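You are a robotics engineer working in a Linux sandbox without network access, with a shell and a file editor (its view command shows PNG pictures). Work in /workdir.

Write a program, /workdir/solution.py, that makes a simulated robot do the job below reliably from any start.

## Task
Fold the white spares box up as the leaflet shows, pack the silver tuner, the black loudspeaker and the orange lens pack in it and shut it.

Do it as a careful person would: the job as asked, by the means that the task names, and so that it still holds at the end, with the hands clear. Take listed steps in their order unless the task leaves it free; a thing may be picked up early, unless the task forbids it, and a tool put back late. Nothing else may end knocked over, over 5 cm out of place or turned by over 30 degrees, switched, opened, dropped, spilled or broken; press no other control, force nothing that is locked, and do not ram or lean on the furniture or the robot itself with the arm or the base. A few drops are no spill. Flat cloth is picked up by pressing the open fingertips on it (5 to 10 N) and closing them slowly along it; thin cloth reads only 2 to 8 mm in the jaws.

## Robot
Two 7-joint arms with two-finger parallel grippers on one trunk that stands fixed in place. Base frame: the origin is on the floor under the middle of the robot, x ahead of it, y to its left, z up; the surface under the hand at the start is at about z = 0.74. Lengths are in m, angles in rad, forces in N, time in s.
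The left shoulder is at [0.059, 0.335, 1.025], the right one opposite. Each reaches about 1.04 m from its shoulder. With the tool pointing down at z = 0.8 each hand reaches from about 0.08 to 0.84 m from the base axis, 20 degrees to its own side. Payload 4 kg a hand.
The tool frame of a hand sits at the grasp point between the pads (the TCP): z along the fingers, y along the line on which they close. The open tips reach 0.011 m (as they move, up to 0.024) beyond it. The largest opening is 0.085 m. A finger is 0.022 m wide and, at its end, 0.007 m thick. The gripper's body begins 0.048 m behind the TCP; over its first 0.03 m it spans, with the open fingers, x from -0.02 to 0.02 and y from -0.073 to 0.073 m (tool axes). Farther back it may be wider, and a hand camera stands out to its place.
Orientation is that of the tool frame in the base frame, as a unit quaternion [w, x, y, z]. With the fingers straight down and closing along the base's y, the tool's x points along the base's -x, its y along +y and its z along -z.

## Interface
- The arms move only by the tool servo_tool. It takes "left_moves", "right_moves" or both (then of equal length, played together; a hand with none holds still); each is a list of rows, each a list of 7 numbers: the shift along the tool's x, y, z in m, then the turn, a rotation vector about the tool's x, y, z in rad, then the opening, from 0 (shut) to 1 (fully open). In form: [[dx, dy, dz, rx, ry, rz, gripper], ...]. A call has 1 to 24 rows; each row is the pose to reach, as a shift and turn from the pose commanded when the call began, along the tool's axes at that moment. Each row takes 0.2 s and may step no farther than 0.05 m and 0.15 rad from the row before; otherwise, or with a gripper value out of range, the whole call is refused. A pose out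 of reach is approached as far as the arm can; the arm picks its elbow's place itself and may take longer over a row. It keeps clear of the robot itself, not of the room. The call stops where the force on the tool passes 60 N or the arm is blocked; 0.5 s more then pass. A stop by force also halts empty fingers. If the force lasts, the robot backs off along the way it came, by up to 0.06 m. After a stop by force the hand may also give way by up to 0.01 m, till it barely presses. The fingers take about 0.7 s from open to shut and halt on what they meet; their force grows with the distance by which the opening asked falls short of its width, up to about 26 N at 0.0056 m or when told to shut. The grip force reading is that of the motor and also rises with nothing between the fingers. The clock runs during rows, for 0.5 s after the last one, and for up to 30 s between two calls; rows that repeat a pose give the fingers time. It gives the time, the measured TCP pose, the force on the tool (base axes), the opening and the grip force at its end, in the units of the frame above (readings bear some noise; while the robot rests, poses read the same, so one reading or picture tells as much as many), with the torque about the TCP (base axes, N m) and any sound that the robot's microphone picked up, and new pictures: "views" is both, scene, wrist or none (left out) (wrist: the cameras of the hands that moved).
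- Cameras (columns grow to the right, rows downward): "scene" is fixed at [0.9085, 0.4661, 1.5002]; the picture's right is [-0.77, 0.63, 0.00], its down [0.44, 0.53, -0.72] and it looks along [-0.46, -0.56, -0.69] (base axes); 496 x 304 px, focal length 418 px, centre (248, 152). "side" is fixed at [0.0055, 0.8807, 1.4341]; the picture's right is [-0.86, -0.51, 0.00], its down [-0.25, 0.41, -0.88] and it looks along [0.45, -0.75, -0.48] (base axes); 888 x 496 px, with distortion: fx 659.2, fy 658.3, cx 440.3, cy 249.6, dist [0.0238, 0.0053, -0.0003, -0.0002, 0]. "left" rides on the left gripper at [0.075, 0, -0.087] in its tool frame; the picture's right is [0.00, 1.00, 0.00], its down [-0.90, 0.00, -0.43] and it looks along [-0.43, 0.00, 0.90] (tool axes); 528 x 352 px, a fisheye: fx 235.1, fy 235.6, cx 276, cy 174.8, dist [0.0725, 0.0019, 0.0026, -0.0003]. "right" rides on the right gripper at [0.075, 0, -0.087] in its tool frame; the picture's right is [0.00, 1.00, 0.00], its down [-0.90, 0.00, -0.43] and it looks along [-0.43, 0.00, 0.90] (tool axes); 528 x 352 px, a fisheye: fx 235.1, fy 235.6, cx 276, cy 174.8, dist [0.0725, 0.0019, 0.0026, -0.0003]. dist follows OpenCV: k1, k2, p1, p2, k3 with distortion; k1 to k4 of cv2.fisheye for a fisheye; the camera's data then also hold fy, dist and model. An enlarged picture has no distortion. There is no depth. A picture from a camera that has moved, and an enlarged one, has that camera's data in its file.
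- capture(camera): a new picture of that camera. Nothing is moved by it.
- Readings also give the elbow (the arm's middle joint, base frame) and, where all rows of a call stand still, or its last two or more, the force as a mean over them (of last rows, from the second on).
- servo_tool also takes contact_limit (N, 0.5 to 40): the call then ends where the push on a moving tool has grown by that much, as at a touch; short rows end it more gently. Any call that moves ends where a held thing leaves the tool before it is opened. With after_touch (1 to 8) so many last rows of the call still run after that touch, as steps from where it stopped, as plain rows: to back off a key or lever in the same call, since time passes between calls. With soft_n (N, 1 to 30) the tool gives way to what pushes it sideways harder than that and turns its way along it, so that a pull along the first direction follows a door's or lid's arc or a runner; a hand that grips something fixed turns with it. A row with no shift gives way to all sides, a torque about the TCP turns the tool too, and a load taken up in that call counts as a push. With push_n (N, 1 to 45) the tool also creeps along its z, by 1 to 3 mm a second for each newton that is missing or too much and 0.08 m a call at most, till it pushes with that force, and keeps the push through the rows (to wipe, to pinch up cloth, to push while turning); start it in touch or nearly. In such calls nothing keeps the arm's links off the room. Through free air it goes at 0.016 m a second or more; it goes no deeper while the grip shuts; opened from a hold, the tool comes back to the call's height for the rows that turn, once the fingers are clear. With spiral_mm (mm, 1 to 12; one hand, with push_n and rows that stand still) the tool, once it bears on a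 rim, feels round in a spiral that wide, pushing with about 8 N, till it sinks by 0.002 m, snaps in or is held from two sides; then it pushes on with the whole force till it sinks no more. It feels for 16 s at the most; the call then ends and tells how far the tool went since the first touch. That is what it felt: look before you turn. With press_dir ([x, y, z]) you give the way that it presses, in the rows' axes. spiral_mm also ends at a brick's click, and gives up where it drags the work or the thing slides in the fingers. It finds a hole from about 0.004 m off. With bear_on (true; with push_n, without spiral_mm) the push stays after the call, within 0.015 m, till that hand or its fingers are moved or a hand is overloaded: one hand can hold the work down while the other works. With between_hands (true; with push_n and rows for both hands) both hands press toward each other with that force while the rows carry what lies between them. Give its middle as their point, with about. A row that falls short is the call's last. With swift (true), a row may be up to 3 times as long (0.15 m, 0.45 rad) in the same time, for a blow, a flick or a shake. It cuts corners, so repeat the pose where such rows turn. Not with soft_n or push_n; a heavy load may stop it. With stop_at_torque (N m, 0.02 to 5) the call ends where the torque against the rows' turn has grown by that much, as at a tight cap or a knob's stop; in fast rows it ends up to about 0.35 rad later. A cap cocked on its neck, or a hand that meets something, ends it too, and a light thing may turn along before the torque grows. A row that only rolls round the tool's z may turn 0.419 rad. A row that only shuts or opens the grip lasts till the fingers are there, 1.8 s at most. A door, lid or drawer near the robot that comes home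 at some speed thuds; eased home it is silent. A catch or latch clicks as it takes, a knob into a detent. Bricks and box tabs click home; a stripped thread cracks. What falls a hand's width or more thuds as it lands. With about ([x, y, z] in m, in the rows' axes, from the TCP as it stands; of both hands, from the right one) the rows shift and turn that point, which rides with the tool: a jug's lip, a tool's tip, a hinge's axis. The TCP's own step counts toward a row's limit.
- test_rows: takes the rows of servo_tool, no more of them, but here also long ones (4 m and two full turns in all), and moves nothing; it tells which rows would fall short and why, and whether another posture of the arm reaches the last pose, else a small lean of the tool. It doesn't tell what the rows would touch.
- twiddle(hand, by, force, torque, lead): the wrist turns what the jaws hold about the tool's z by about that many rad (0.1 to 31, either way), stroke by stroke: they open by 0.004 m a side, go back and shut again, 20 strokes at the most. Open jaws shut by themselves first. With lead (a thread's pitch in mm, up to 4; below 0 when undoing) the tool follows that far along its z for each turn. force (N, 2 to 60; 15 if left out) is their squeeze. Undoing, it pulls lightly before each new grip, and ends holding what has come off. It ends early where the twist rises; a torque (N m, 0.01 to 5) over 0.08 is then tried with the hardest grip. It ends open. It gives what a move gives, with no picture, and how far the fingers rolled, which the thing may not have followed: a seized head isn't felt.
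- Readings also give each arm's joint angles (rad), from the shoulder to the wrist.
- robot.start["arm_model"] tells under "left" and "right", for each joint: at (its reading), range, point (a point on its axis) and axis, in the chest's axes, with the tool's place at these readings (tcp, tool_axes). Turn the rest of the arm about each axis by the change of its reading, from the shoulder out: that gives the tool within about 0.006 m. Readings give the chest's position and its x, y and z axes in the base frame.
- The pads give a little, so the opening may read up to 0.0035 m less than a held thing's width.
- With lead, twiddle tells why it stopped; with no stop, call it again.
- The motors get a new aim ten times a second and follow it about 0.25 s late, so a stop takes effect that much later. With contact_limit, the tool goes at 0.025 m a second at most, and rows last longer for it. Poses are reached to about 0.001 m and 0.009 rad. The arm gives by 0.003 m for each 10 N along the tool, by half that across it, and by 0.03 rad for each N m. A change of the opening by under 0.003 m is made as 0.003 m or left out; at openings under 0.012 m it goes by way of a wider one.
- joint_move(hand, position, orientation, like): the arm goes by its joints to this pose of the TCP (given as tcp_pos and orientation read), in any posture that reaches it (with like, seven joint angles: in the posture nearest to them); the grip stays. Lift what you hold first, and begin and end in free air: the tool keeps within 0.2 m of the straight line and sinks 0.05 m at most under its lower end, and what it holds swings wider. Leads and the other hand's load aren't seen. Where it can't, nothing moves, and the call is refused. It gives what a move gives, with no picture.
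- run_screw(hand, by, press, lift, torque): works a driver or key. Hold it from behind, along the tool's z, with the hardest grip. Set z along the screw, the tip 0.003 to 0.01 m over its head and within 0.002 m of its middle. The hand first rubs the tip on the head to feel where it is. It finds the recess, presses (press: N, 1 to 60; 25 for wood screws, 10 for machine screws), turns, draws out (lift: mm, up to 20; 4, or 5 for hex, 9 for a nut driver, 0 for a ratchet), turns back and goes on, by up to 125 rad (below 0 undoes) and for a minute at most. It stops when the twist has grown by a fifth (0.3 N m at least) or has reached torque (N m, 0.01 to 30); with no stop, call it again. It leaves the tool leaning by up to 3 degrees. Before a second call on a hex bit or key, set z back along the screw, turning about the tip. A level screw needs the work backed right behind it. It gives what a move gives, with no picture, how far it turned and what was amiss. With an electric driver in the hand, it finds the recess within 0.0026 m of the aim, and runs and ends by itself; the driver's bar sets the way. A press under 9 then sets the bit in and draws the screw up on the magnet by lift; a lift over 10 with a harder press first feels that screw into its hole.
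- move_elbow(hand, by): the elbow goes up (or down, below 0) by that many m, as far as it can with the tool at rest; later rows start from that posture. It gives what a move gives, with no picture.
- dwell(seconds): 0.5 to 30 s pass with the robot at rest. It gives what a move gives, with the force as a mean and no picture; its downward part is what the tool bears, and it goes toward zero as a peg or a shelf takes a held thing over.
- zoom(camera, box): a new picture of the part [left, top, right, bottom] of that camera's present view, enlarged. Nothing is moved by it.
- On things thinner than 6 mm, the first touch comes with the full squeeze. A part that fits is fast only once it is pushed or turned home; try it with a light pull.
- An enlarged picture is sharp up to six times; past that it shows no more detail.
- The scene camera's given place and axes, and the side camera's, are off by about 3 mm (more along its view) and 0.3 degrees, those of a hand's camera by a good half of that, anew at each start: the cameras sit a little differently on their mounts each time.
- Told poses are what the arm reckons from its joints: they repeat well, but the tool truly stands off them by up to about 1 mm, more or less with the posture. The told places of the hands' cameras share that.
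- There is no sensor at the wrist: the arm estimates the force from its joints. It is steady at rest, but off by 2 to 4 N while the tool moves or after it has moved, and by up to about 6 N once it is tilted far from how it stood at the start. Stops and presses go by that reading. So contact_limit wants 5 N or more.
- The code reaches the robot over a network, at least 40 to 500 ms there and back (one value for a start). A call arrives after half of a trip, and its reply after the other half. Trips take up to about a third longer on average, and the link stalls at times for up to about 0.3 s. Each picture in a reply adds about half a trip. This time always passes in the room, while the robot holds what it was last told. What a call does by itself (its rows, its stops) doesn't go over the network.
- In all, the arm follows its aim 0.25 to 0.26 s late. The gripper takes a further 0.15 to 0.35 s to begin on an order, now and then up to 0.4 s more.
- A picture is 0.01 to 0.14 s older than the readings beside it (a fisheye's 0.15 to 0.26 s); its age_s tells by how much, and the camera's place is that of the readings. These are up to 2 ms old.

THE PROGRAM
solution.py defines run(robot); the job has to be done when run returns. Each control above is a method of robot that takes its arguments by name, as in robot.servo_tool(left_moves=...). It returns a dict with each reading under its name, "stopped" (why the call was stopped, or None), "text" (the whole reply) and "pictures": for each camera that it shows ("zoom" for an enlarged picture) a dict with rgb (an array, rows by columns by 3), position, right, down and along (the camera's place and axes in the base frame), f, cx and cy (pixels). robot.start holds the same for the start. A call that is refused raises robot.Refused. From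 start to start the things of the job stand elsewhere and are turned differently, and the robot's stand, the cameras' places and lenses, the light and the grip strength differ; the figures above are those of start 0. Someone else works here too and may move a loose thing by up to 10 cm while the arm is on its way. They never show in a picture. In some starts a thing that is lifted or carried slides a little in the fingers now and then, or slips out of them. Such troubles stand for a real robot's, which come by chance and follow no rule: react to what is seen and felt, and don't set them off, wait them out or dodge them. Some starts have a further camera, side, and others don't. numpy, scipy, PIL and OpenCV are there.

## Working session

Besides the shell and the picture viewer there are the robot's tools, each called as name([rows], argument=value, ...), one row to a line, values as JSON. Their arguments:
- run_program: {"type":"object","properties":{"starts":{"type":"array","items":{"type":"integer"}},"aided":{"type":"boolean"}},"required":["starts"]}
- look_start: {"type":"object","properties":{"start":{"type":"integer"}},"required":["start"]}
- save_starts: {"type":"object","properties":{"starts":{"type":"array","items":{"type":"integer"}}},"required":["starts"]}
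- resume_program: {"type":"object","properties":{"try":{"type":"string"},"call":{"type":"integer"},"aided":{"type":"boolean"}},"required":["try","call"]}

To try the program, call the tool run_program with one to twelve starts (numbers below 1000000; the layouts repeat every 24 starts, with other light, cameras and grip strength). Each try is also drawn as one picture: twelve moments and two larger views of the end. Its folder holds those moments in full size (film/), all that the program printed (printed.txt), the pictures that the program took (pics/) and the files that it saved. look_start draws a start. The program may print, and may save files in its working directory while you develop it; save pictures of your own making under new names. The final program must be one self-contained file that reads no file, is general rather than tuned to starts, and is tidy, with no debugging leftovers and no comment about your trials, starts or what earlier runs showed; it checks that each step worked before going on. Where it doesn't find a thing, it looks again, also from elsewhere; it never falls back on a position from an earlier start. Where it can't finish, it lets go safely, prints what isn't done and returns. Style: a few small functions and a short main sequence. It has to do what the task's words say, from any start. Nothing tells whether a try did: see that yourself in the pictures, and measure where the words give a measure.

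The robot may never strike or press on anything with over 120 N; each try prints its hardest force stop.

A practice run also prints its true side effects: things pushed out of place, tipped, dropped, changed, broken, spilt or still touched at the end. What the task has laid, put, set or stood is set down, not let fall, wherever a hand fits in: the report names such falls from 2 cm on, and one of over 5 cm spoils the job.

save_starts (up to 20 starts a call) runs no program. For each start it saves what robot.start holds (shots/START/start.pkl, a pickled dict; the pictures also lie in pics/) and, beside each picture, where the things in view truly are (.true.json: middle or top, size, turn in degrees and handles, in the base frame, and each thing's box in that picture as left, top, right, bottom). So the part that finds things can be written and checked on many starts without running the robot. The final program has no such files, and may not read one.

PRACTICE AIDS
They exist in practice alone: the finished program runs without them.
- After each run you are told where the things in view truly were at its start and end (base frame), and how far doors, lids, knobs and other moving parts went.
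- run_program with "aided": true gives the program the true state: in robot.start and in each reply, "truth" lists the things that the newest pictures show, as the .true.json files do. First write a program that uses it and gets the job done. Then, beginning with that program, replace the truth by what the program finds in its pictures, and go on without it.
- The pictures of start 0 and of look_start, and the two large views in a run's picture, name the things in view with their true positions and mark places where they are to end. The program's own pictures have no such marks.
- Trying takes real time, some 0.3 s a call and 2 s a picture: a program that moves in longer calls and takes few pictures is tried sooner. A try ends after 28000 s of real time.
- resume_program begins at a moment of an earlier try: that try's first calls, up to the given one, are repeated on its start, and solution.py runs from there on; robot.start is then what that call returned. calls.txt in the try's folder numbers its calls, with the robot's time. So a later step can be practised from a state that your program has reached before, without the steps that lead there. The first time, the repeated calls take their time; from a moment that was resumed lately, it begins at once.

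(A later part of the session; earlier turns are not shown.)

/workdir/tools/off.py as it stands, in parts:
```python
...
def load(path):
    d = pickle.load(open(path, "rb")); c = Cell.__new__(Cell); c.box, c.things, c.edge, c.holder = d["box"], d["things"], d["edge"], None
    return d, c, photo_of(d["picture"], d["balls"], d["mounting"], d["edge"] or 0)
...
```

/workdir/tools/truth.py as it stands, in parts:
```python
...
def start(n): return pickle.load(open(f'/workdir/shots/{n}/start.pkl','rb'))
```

```bash
cd /workdir; echo "--6"; grep -B3 -A6 -m1 "EXC" runs/090_start6/log.txt | cut -c1-220; echo "--10"; cat runs/090_start10/log.txt | cut -c1-250; echo "--23"; sed -n '/FIT confirm/,$p' runs/090_start23/log.txt | sed -n '14,$p' | cut -c1-140
```

```text
--6
[116] 221s roll_front:771: L[-1,-77,13]F[1,5,0]w16g7 R[0,31,4]F[0,0,32]w0 box[1,-1,1]y0t0 IW=123 WT=50 
[117] 222s roll_front:773: L[0,-79,11]F[1,3,2]w12g11 R[0,31,4]F[0,0,32]w0 box[1,-1,1]y0t0 IW=122 WT=58 
   > right hand out of reach, approached as far as the arm can: row 8 (row 8: the arm would meet the other arm; short by 0.007 m and 0.07 rad)
[118] 225s roll_front:775 EXC a pose is out of reach: L[-1,-80,11]F[1,2,3]w12g11 R[44,30,79]F[0,-1,-1]w0 box[1,-2,1]y0t0 IW=120 WT=60 
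[119] 226s roll_front:781: L[1,-79,10]F[1,1,0]w85 R[43,30,79]F[1,-1,-2]w0 box[1,-5,1]y0t0 IW=72 NFE=87 WT=30 FW=52 FFE=87 
[120] 228s roll_front:782: L[0,-79,10]F[1,0,0]w85 R[61,59,90]F[-1,-3,-3]w0 box[1,-5,1]y0t0 
[121] 229s let_go:593: L[0,-78,88]F[1,1,-1]w85 R[61,60,91]F[0,-1,-2]w0 box[1,-5,1]y0t0 
[122] 234s inspect:499: L[0,-269,150]F[1,2,-1]w0 R[99,90,200]F[1,-2,-4]w0 box[1,-5,1]y0t0 
[123] FIT inspect:503 q0.64 at 460.6,-187.1,180.6 err 3.0,0.5,-0.4 FW 46(52) WT 52(30) IW 58(71) 
[124] 238s hold:712: L[2,-264,150]F[1,1,-1]w0 R[-1,30,78]F[0,-2,-1]w0 box[3,1,1]y0t0 
--10
[1] 2s survey:565: L[450,250,260]F[-1,1,1]w0 R[420,-200,260]F[1,0,0]w85 box[627,-91,1]y-170t0 
   > left hand out of reach, approached as far as the arm can: row 7 (row 7: joint 6, 7 at its end (1 is at the shoulder); short by 0.004 m and 0.07 rad)
[3] 5s search:556 EXC a pose is out of reach: L[85,-345,259]F[1,0,0]w0 R[224,63,260]F[-1,1,1]w85 box[-1,-1,1]y-2t0 
[4] 6s let_go:593: L[85,-345,260]F[1,-1,1]w0 R[224,62,260]F[-1,1,0]w85 box[-1,-1,1]y-2t0 
--23
[29] 65s fold:657: L[0,-15,4]F[0,1,33]w0 R[161,10,6]F[1,2,0]w0 box[1,1,1]y0t0 
[30] 66s crack:676: L[0,-15,4]F[0,1,33]w0 R[153,10,0]F[1,2,0]w0 box[1,1,1]y0t0 
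[31] 68s crack:679: L[0,-15,4]F[-2,1,31]w0 R[146,12,-1]F[14,2,5]w0 box[0,1,1]y0t0 
[32] 69s crack:679: L[0,-15,5]F[-4,1,30]w0 R[145,13,-1]F[15,3,4]w0 box[0,1,1]y1t0 
[33] 70s crack:679: L[0,-15,4]F[-5,0,30]w0 R[145,13,-1]F[16,3,3]w0 box[0,2,1]y1t0 
[34] 71s crack:679: L[0,-15,4]F[-5,0,30]w0 R[145,14,-1]F[17,4,4]w0 box[-1,1,1]y1t0 
[35] 73s crack:686: L[0,-15,5]F[-7,0,29]w0 R[130,14,34]F[19,5,12]w0 box[-1,1,1]y1t0 NS=46 
[36] 74s crack:688: L[0,-15,5]F[-6,0,30]w0 R[153,10,9]F[0,2,0]w0 box[-2,1,1]y1t0 NS=19 
[37] 78s fold:661: L[0,-15,5]F[-7,0,29]w0 R[62,3,26]F[12,1,22]w0 box[-2,1,1]y1t0 NBE=-21 NS=146 NFE=-21 
[38] 80s seek:211: L[0,-15,5]F[-7,0,29]w0 R[57,3,16]F[9,2,21]w0 box[-2,1,1]y1t0 NBE=-78 NS=161 NFE=-78 
[39] 81s seek:211: L[0,-15,5]F[-7,0,29]w0 R[57,3,16]F[6,1,19]w0 box[-2,1,1]y1t0 
[40] 82s seek:211: L[0,-15,5]F[-7,0,29]w0 R[57,3,16]F[5,-1,18]w0 box[-2,1,1]y1t0 
[41] 84s fold:667: L[0,-15,5]F[-6,0,30]w0 R[105,4,73]F[1,2,0]w0 box[-2,1,1]y1t0 NBE=-41 NS=90 NFE=-41 
[42] 87s fold:657: L[0,-15,5]F[-6,0,30]w0 R[-162,10,5]F[0,2,0]w0 box[-2,1,1]y1t0 
[43] 89s crack:676: L[0,-15,5]F[-6,0,30]w0 R[-153,10,0]F[0,2,1]w0 box[-1,1,1]y1t0 
[44] 90s crack:679: L[0,-15,5]F[0,-3,33]w0 R[-148,13,2]F[-11,2,-1]w0 box[-1,2,1]y0t0 FS=2 
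[45] 92s crack:679: L[0,-15,4]F[2,-5,34]w0 R[-147,14,1]F[-16,4,0]w0 box[0,2,1]y0t0 
[46] 92s crack:679: L[0,-15,4]F[3,-5,34]w0 R[-147,14,1]F[-17,4,0]w0 box[0,2,1]y0t0 FS=0 
[47] 93s crack:679: L[0,-15,5]F[3,-5,34]w0 R[-148,13,1]F[-17,4,3]w0 box[-1,2,1]y0t0 
[48] 94s crack:679: L[0,-15,5]F[3,-5,34]w0 R[-147,13,1]F[-18,4,4]w0 box[-1,2,1]y0t0 
   > stopped in row 3 (left hand): the force on the tool passed its limit at 60 N (the readings are from after the stop); the commanded pose
[49] 96s crack:686 EXC stopped in row 3 (left hand): the force on the tool passed i: L[0,-15,6]F[0,-1,4]w0 R[-147,14,2]F[0,2,1]w0 box[1,2,2]
[50] 97s let_go:593: L[0,-15,88]F[0,0,1]w0 R[-147,14,91]F[0,2,0]w0 box[1,1,1]y0t0 
[51] 100s inspect:499: L[0,-269,149]F[-1,0,1]w0 R[100,70,200]F[-1,2,1]w0 box[1,1,1]y0t0 
[52] FIT inspect:503 q0.69 at 551.9,-262.5,180.6 err -0.3,-0.3,-0.0 NS 86(90) FS 63 NFE -38(-41) FFE -2(0) NBE -35(-41) FBE 7 
[53] 105s hold:712: L[0,-14,77]F[-1,-1,1]w0 R[99,69,200]F[-1,2,1]w0 box[0,-1,1]y0t0 
[54] FIT confirm:514 q0.71 at 551.9,-262.5,180.6 err -0.3,-0.1,0.1 
[55] 107s press:580: L[0,-15,4]F[2,-3,21]w0 R[99,68,200]F[-1,2,1]w0 box[-1,1,1]y0t0 
[56] 108s press:582: L[-1,-15,4]F[-1,3,29]w1 R[99,68,200]F[-1,2,1]w0 box[-1,1,1]y0t0 
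[57] 112s fold:657: L[-1,-15,4]F[-1,2,30]w1 R[-162,10,6]F[0,1,-1]w0 box[-1,2,1]y0t0 
[58] 116s fold:661: L[-1,-15,4]F[1,1,30]w1 R[-62,4,17]F[0,1,1]w0 box[0,1,1]y-1t0 
[59] 117s seek:211: L[-1,-15,4]F[1,1,30]w1 R[-60,3,17]F[0,1,1]w0 box[0,1,1]y-1t0 
[60] 119s fold:667: L[-1,-15,4]F[1,1,30]w1 R[-107,4,73]F[0,1,0]w0 box[0,1,1]y-1t0 
[61] 121s let_go:593: L[0,-15,88]F[-1,-1,0]w0 R[-106,3,90]F[0,2,-1]w0 box[0,0,1]y-1t0 
[62] 124s inspect:499: L[0,-270,150]F[-1,1,0]w0 R[101,70,201]F[-1,2,0]w0 box[0,0,1]y-1t0 
[63] FIT inspect:503 q0.70 at 550.1,-261.6,180.1 err 0.2,1.1,0.1 NS 86(89) FS 65 NFE -38(-41) FFE -3(0) NBE -34(-41) FBE 6 
[64] 128s hold:712: L[0,-14,77]F[-1,0,0]w0 R[100,72,201]F[-1,2,0]w0 box[0,1,1]y-0t0 
[65] FIT confirm:514 q0.69 at 550.1,-261.6,180.1 err 0.3,1.2,0.1 
[66] 131s press:580: L[-1,-16,4]F[3,-5,21]w0 R[100,72,201]F[-1,2,0]w0 box[0,1,1]y-0t0 
[67] 132s press:582: L[0,-17,4]F[-2,3,28]w1 R[100,72,201]F[-1,2,0]w0 box[0,1,1]y-0t0 
[68] 136s fold:657: L[0,-17,4]F[-2,3,28]w1 R[-161,10,6]F[0,0,0]w0 box[0,1,1]y-0t0 
[69] 140s fold:661: L[0,-17,4]F[0,2,30]w2 R[-60,4,17]F[0,1,1]w0 box[1,1,1]y-0t0 
[70] 141s fold:667: L[0,-17,4]F[0,2,29]w2 R[-106,3,73]F[0,1,-1]w0 box[1,1,1]y-0t0 
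[71] 143s let_go:593: L[0,-17,88]F[-1,0,0]w0 R[-105,3,91]F[0,2,0]w0 box[1,0,1]y-0t0 
[72] 146s inspect:499: L[0,-270,150]F[0,1,0]w0 R[101,70,201]F[-1,2,0]w0 box[1,0,1]y-0t0 
[73] FIT inspect:503 q0.68 at 547.6,-260.4,179.6 err 0.0,1.0,-0.1 NS 86(89) FS 66 NFE -52(-41) FFE -0(0) NBE -29(-41) FBE 7 
[74] 150s hold:712: L[0,-14,77]F[0,-1,1]w0 R[99,71,201]F[-1,2,0]w0 box[0,1,1]y0t0 
[75] FIT confirm:514 q0.71 at 548.1,-260.4,179.6 err 0.5,1.0,-0.0 
[76] 153s press:580: L[0,-15,4]F[2,-2,21]w0 R[99,71,201]F[-1,2,0]w0 box[0,3,1]y0t0 
[77] 154s press:582: L[0,-16,4]F[1,0,31]w1 R[99,71,201]F[-1,1,0]w0 box[0,3,1]y0t0 
[78] 158s fold:657: L[0,-16,4]F[1,0,31]w1 R[-161,10,6]F[0,2,0]w0 box[0,3,1]y0t0 
[79] 162s fold:661: L[0,-16,4]F[0,0,32]w1 R[-61,3,17]F[1,2,2]w0 box[-1,3,1]y-1t0 
[80] 164s fold:667: L[0,-16,4]F[0,0,32]w1 R[-107,4,72]F[1,1,0]w0 box[-1,3,1]y-1t0 
[81] 166s let_go:593: L[0,-15,88]F[0,0,0]w0 R[-106,4,90]F[0,1,-1]w0 box[0,2,2]y-1t0 
[82] 169s inspect:499: L[0,-270,150]F[-1,1,0]w0 R[101,70,200]F[0,1,1]w0 box[0,2,2]y-1t0 
[83] FIT inspect:503 q0.68 at 547.0,-261.7,179.0 err 0.7,0.6,0.0 NS 86(89) FS 67 NFE -52(-41) FFE -0(0) NBE -30(-41) FBE 7 
[84] 172s let_go:593: L[4,-270,149]F[0,0,1]w0 R[102,69,200]F[0,1,1]w0 box[1,0,2]y0t0 
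```

```bash
cd /workdir; python3 - <<'E'
import pickle,numpy as np
for n in range(24):
    s=pickle.load(open(f"shots/{n}/start.pkl","rb"))
    print(n, np.round(s["left_joint angles"],1).tolist(), np.round(s["right_joint angles"],1).tolist(), np.round(s["left_tcp_pos"],2).tolist())
print([ (np.round(j["range"],2).tolist()) for j in s["arm_model"]["left"]["joints"]] if "joints" in s["arm_model"]["left"] else s["arm_model"]["left"])
E
grep -n "THING\|pick_up\|carry\|>\|FIT" runs/090_start17/log.txt | sed -E 's/ R\[.*box/ box/' | cut -c1-130 | awk -F'[][]' '$2>195 || /> /' | grep -v "pick_up:86[0-9]\|pick_up:87[0-4]" | tail -42
```

```text
0 [-0.2, 0.5, -0.7, 1.4, 0.3, 1.4, 2.6] [-0.7, 0.6, -1.5, 1.6, 0.6, 1.5, 2.4] [0.5, 0.2, 1.05]
1 [-0.2, 0.5, -0.6, 1.6, 0.3, 1.2, 2.7] [0.0, 0.4, -0.7, 1.4, 0.2, 1.4, 2.4] [0.49, 0.22, 0.98]
2 [0.1, 0.5, -0.5, 1.3, 0.2, 1.4, 2.6] [0.6, 0.7, 1.3, 1.5, -0.7, 1.4, -2.5] [0.53, 0.14, 1.03]
3 [0.2, 0.4, -0.5, 1.4, 0.2, 1.4, 2.5] [-0.5, 0.7, -1.1, 1.4, 0.6, 1.4, 2.6] [0.45, 0.11, 1.07]
4 [-0.6, 0.5, -1.1, 1.5, 0.4, 1.4, 2.6] [0.1, 0.4, -0.6, 1.4, 0.2, 1.5, 2.5] [0.47, 0.27, 1.04]
5 [-0.0, 0.4, -0.8, 1.4, 0.2, 1.5, 2.4] [0.5, 0.4, 1.0, 1.5, -0.3, 1.5, -2.6] [0.44, 0.13, 1.08]
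6 [-0.7, 0.5, -1.3, 1.5, 0.5, 1.4, 2.6] [-0.0, 0.4, -0.7, 1.4, 0.2, 1.4, 2.5] [0.46, 0.29, 1.05]
7 [0.0, 0.4, -0.7, 1.4, 0.3, 1.4, 2.4] [-0.6, 0.7, -1.4, 1.6, 0.6, 1.5, 2.4] [0.45, 0.11, 1.06]
8 [-0.3, 0.6, -0.8, 1.4, 0.4, 1.3, 2.6] [-0.5, 0.6, -1.1, 1.5, 0.5, 1.4, 2.5] [0.54, 0.24, 0.99]
9 [-0.7, 0.4, -1.1, 1.5, 0.3, 1.5, 2.7] [0.0, 0.4, -0.7, 1.5, 0.3, 1.4, 2.4] [0.46, 0.3, 1.08]
10 [0.5, 0.5, 0.8, 1.5, -0.4, 1.3, -2.8] [-0.1, 0.6, -0.8, 1.4, 0.4, 1.3, 2.5] [0.53, 0.33, 1.01]
11 [-0.2, 0.5, -0.8, 1.5, 0.4, 1.3, 2.5] [-0.3, 0.5, -0.9, 1.5, 0.4, 1.3, 2.5] [0.51, 0.19, 0.99]
12 [-0.7, 0.5, -1.2, 1.5, 0.4, 1.5, 2.6] [0.1, 0.6, -0.6, 1.3, 0.3, 1.3, 2.4] [0.46, 0.29, 1.07]
13 [-0.1, 0.6, -0.8, 1.5, 0.4, 1.3, 2.5] [-0.5, 0.6, -1.2, 1.4, 0.5, 1.5, 2.5] [0.51, 0.18, 0.98]
14 [-0.1, 0.3, -0.4, 1.5, 0.1, 1.4, 2.8] [-0.3, 0.5, -0.9, 1.4, 0.4, 1.5, 2.5] [0.49, 0.24, 1.05]
15 [-0.1, 0.3, -0.6, 1.5, 0.2, 1.4, 2.6] [-0.7, 0.7, -1.5, 1.6, 0.7, 1.5, 2.4] [0.43, 0.17, 1.06]
16 [-0.1, 0.5, -0.6, 1.4, 0.3, 1.4, 2.6] [-0.5, 0.5, -0.9, 1.6, 0.4, 1.2, 2.6] [0.51, 0.18, 1.02]
17 [-0.1, 0.5, -0.8, 1.4, 0.4, 1.4, 2.5] [-0.3, 0.6, -0.9, 1.5, 0.4, 1.2, 2.5] [0.51, 0.18, 1.03]
18 [0.6, 0.5, 1.1, 1.5, -0.5, 1.4, -2.6] [-0.0, 0.6, -0.7, 1.3, 0.4, 1.4, 2.5] [0.51, 0.39, 1.03]
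19 [-0.1, 0.5, -0.6, 1.5, 0.3, 1.3, 2.6] [-0.8, 0.7, -1.5, 1.6, 0.7, 1.5, 2.4] [0.5, 0.21, 1.01]
20 [0.1, 0.2, -0.4, 1.6, 0.1, 1.4, 2.7] [0.2, 0.6, -0.5, 1.2, 0.3, 1.4, 2.5] [0.41, 0.2, 1.08]
21 [-0.0, 0.2, -0.5, 1.5, 0.1, 1.4, 2.6] [-0.2, 0.3, -0.8, 1.5, 0.2, 1.4, 2.6] [0.42, 0.18, 1.08]
22 [-0.7, 0.5, -1.1, 1.5, 0.4, 1.5, 2.7] [0.0, 0.6, -0.6, 1.4, 0.3, 1.3, 2.5] [0.49, 0.32, 1.06]
23 [0.1, 0.6, -0.6, 1.4, 0.3, 1.3, 2.5] [-0.9, 0.6, -1.6, 1.6, 0.6, 1.6, 2.5] [0.53, 0.13, 0.98]
{'at': [0.08779, 0.59882, -0.55938, 1.35438, 0.31852, 1.27566, 2.48099], 'range': [[-3.05433, 3.05433], [-2.19911, 2.19911], [-3.05433, 3.05433], [0.03491, 2.53073], [-3.05433, 3.05433], [-2.04204, 2.04204], [-3.05433, 3.05433]], 'point': [[0.06, 0.33, -0.1284], [0.0605, 0.3354, 0.0], [0.1791, 0.3313, 0.1738], [0.294, 0.3158, 0.3495], [0.4484, 0.1883, 0.2911], [0.5284, 0.126, 0.2605], [0.5286, 0.1258, 0.093]], 'axis': [[0.0, 0.0, -1.0], [0.0877, 0.9961, 0.0], [0.5614, -0.0494, 0.826], [0.511, 0.8059, -0.2991], [0.7563, -0.5869, -0.2892], [0.6132, 0.7899, 0.0006], [0.0018, -0.0006, -1.0]], 'slides': [False, False, False, False, False, False, False], 'tcp': [0.5288, 0.1257, -0.049], 'tool_axes': [[-1.0, -0.0004, -0.0018], [-0.0004, 1.0, -0.0006], [0.0018, -0.0006, -1.0]]}
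208:[210] 462s carry:897: L[0,40,5]F[1,-1,1]w41 box[1,1,1]y0t0 
212:[214] THING silver tuner guess 782,-60 at 770,-66,39 err -4.0,-2.0,0
213:[214] THING orange lens pack guess 874,116 at 865,106,42 err 0.4,0.2,-7
215:[216] THING silver tuner guess 770,-66 at 770,-67,39 err -3.6,-3.1,0
217:[218] 478s pick_up:875: L[-212,4,8]F[1,0,0]w80 box[1,1,1]y0t0 
218:[219] 480s pick_up:878: L[-214,5,14]F[3,0,4]w52g26 box[1,1,1]y0t0 
219:[220] 484s carry:894: L[0,-155,32]F[2,-1,-1]w52g26 box[54,-8,1]y25t0 
220:   > stopped in row 4 (left hand): the force on the tool changed by as much as was asked; the commanded pose now lies on the r
221:[221] 486s carry:895: L[-1,-154,14]F[1,-1,3]w52g26 box[54,-8,1]y25t0 
222:[222] 487s carry:897: L[0,-155,14]F[1,-1,4]w61 box[54,-8,1]y25t0 
226:[226] THING silver tuner guess 562,108 at 562,93,33 err -4.4,-2.0,-2
227:[226] THING orange lens pack guess 874,116 at 865,107,42 err 0.0,1.0,-7
229:[228] THING silver tuner guess 562,93 at 562,92,34 err -3.6,-2.8,-0
231:[230] 504s pick_up:875: L[-3,-156,4]F[0,1,1]w66 box[54,-8,1]y25t0 
232:[231] 506s pick_up:878: L[-3,-156,4]F[1,0,1]w38g31 box[54,-8,1]y25t0 
233:[232] 509s carry:894: L[-36,-18,49]F[4,-4,23]w38g31 box[53,-8,4]y25t2 
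234:   > stopped in row 3 (left hand): the force on the tool changed by as much as was asked; the commanded pose now lies on the r
235:[233] 510s carry:895: L[-38,-17,49]F[2,1,3]w38g32 box[52,-8,1]y25t0 
236:[234] 512s carry:897: L[-39,-17,50]F[1,1,5]w47 box[52,-11,1]y25t0 
240:[238] THING orange lens pack guess 874,116 at 865,106,44 err 0.0,0.2,-5
242:[240] THING orange lens pack guess 865,106 at 866,106,50 err 0.8,-0.1,1
244:[242] 528s pick_up:875: L[-308,-170,7]F[2,0,0]w85 box[52,-11,1]y25t0 
245:[243] 530s pick_up:878: L[-308,-171,7]F[1,-2,0]w55g31 box[52,-11,1]y25t0 
246:[244] 534s carry:894: L[-1,-156,31]F[3,0,1]w55g32 box[52,-11,1]y25t0 
247:[245] 536s carry:895: L[-1,-156,7]F[1,-2,2]w55g31 box[52,-11,1]y25t0 
248:[246] 538s carry:897: L[-1,-155,6]F[1,0,0]w64 box[52,-11,1]y25t0 
252:[250] THING orange lens pack guess 562,104 at 560,92,50 err 1.5,0.0,-0
254:[252] THING orange lens pack guess 560,92 at 560,93,50 err 0.8,1.1,-0
256:[254] 553s pick_up:875: L[-2,-157,2]F[1,1,1]w68 box[52,-11,1]y25t0 
257:[255] 556s pick_up:878: L[-2,-157,3]F[2,0,0]w39g31 box[52,-11,1]y25t0 
258:[256] 559s carry:894: L[37,-18,30]F[2,0,0]w39g30 box[49,-11,1]y25t0 
259:   > stopped in row 3 (left hand): the force on the tool changed by as much as was asked; the commanded pose now lies on the r
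260:[257] 561s carry:895: L[37,-18,24]F[2,0,1]w39g31 box[47,-10,1]y24t0 
261:[258] 562s carry:897: L[37,-19,23]F[3,0,1]w48 box[47,-10,1]y24t0 
264:[261] FIT inspect:503 q0.79 at 512.4,-51.5,204.2 err 1.0,1.6,-0.2 
266:[263] FIT inspect:503 q0.77 at 512.0,-51.0,204.1 err 0.6,2.0,-0.3 
268:[266] FIT confirm:514 q0.76 at 512.0,-51.0,204.1 err 0.6,2.0,-0.4 
282:   > stopped in row 2 (left hand): the force on the tool changed by as much as was asked; the commanded pose now lies on the r
286:[284] FIT inspect:503 q0.75 at 510.5,-49.0,204.1 err 0.6,-0.7,-0.3 L 79(81) BW 88(86) F 88(92) 
288:[287] FIT confirm:514 q0.75 at 510.5,-48.5,204.1 err 0.6,-0.2,-0.2 
300:   > stopped in row 5 (left hand): the force on the tool changed by as much as was asked; the commanded pose now lies on the r
304:[303] FIT inspect:503 q0.76 at 513.0,-50.0,204.5 err 0.3,2.4,0.2 L 91(92) BW 86(87) F 88(87) 
```

View /workdir/runs/090_start23/film.png

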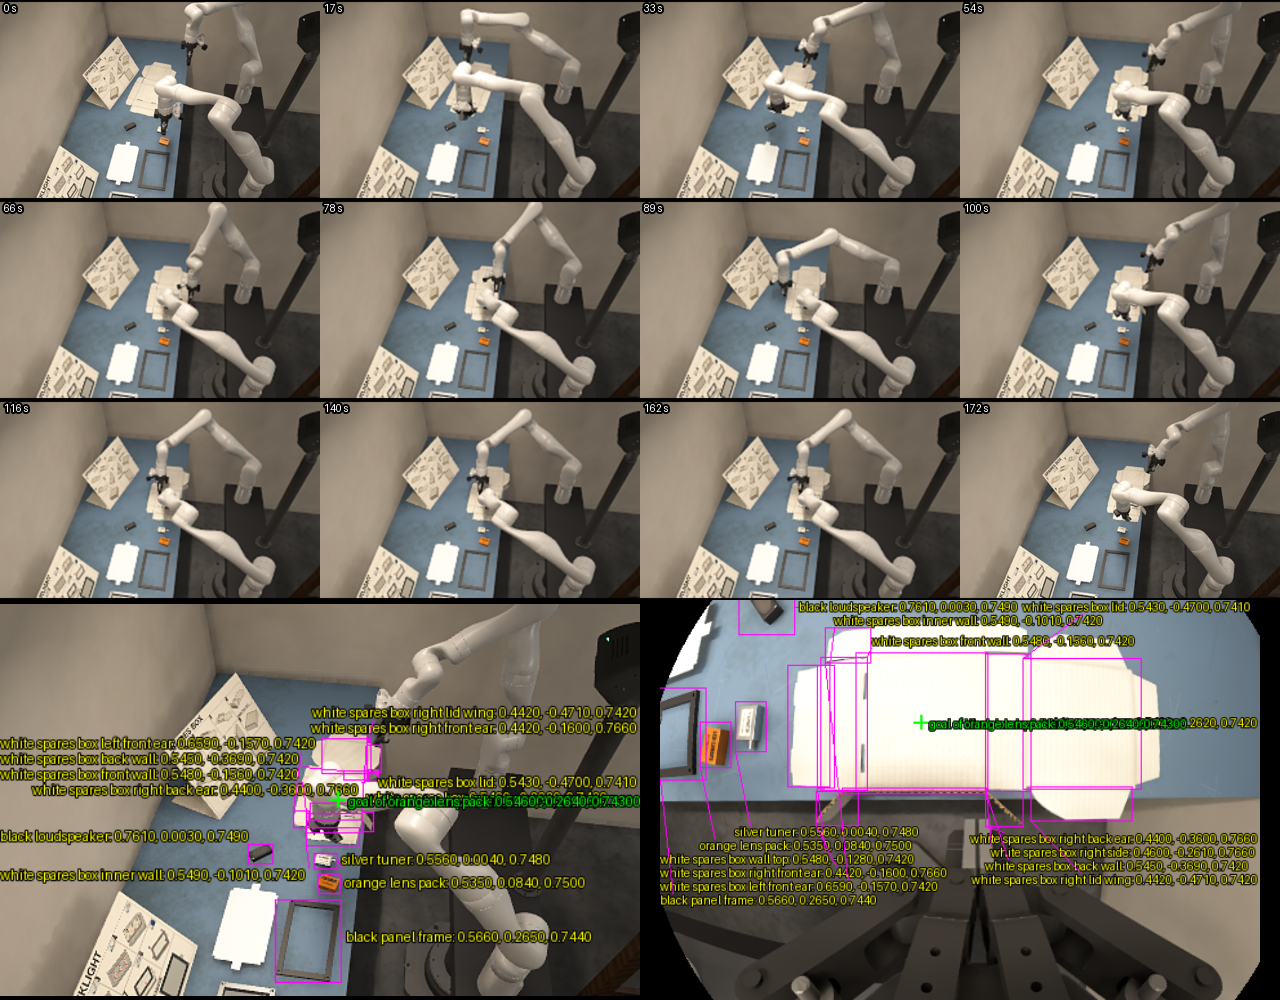

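```bash
cd /workdir; ls; wc -l src/*
```

```text
e.py
lib0.py
lib0_066.py
ops.py
ops_066.py
pics
runs
shots
solution.py
src
start0
tools
view
   99 src/dev.py
    4 src/e.py
  237 src/p1_arms.py
  209 src/p2_sight.py
  149 src/p3_cell.py
  334 src/p4_steps.py
   98 src/p5_main.py
 1130 total
```

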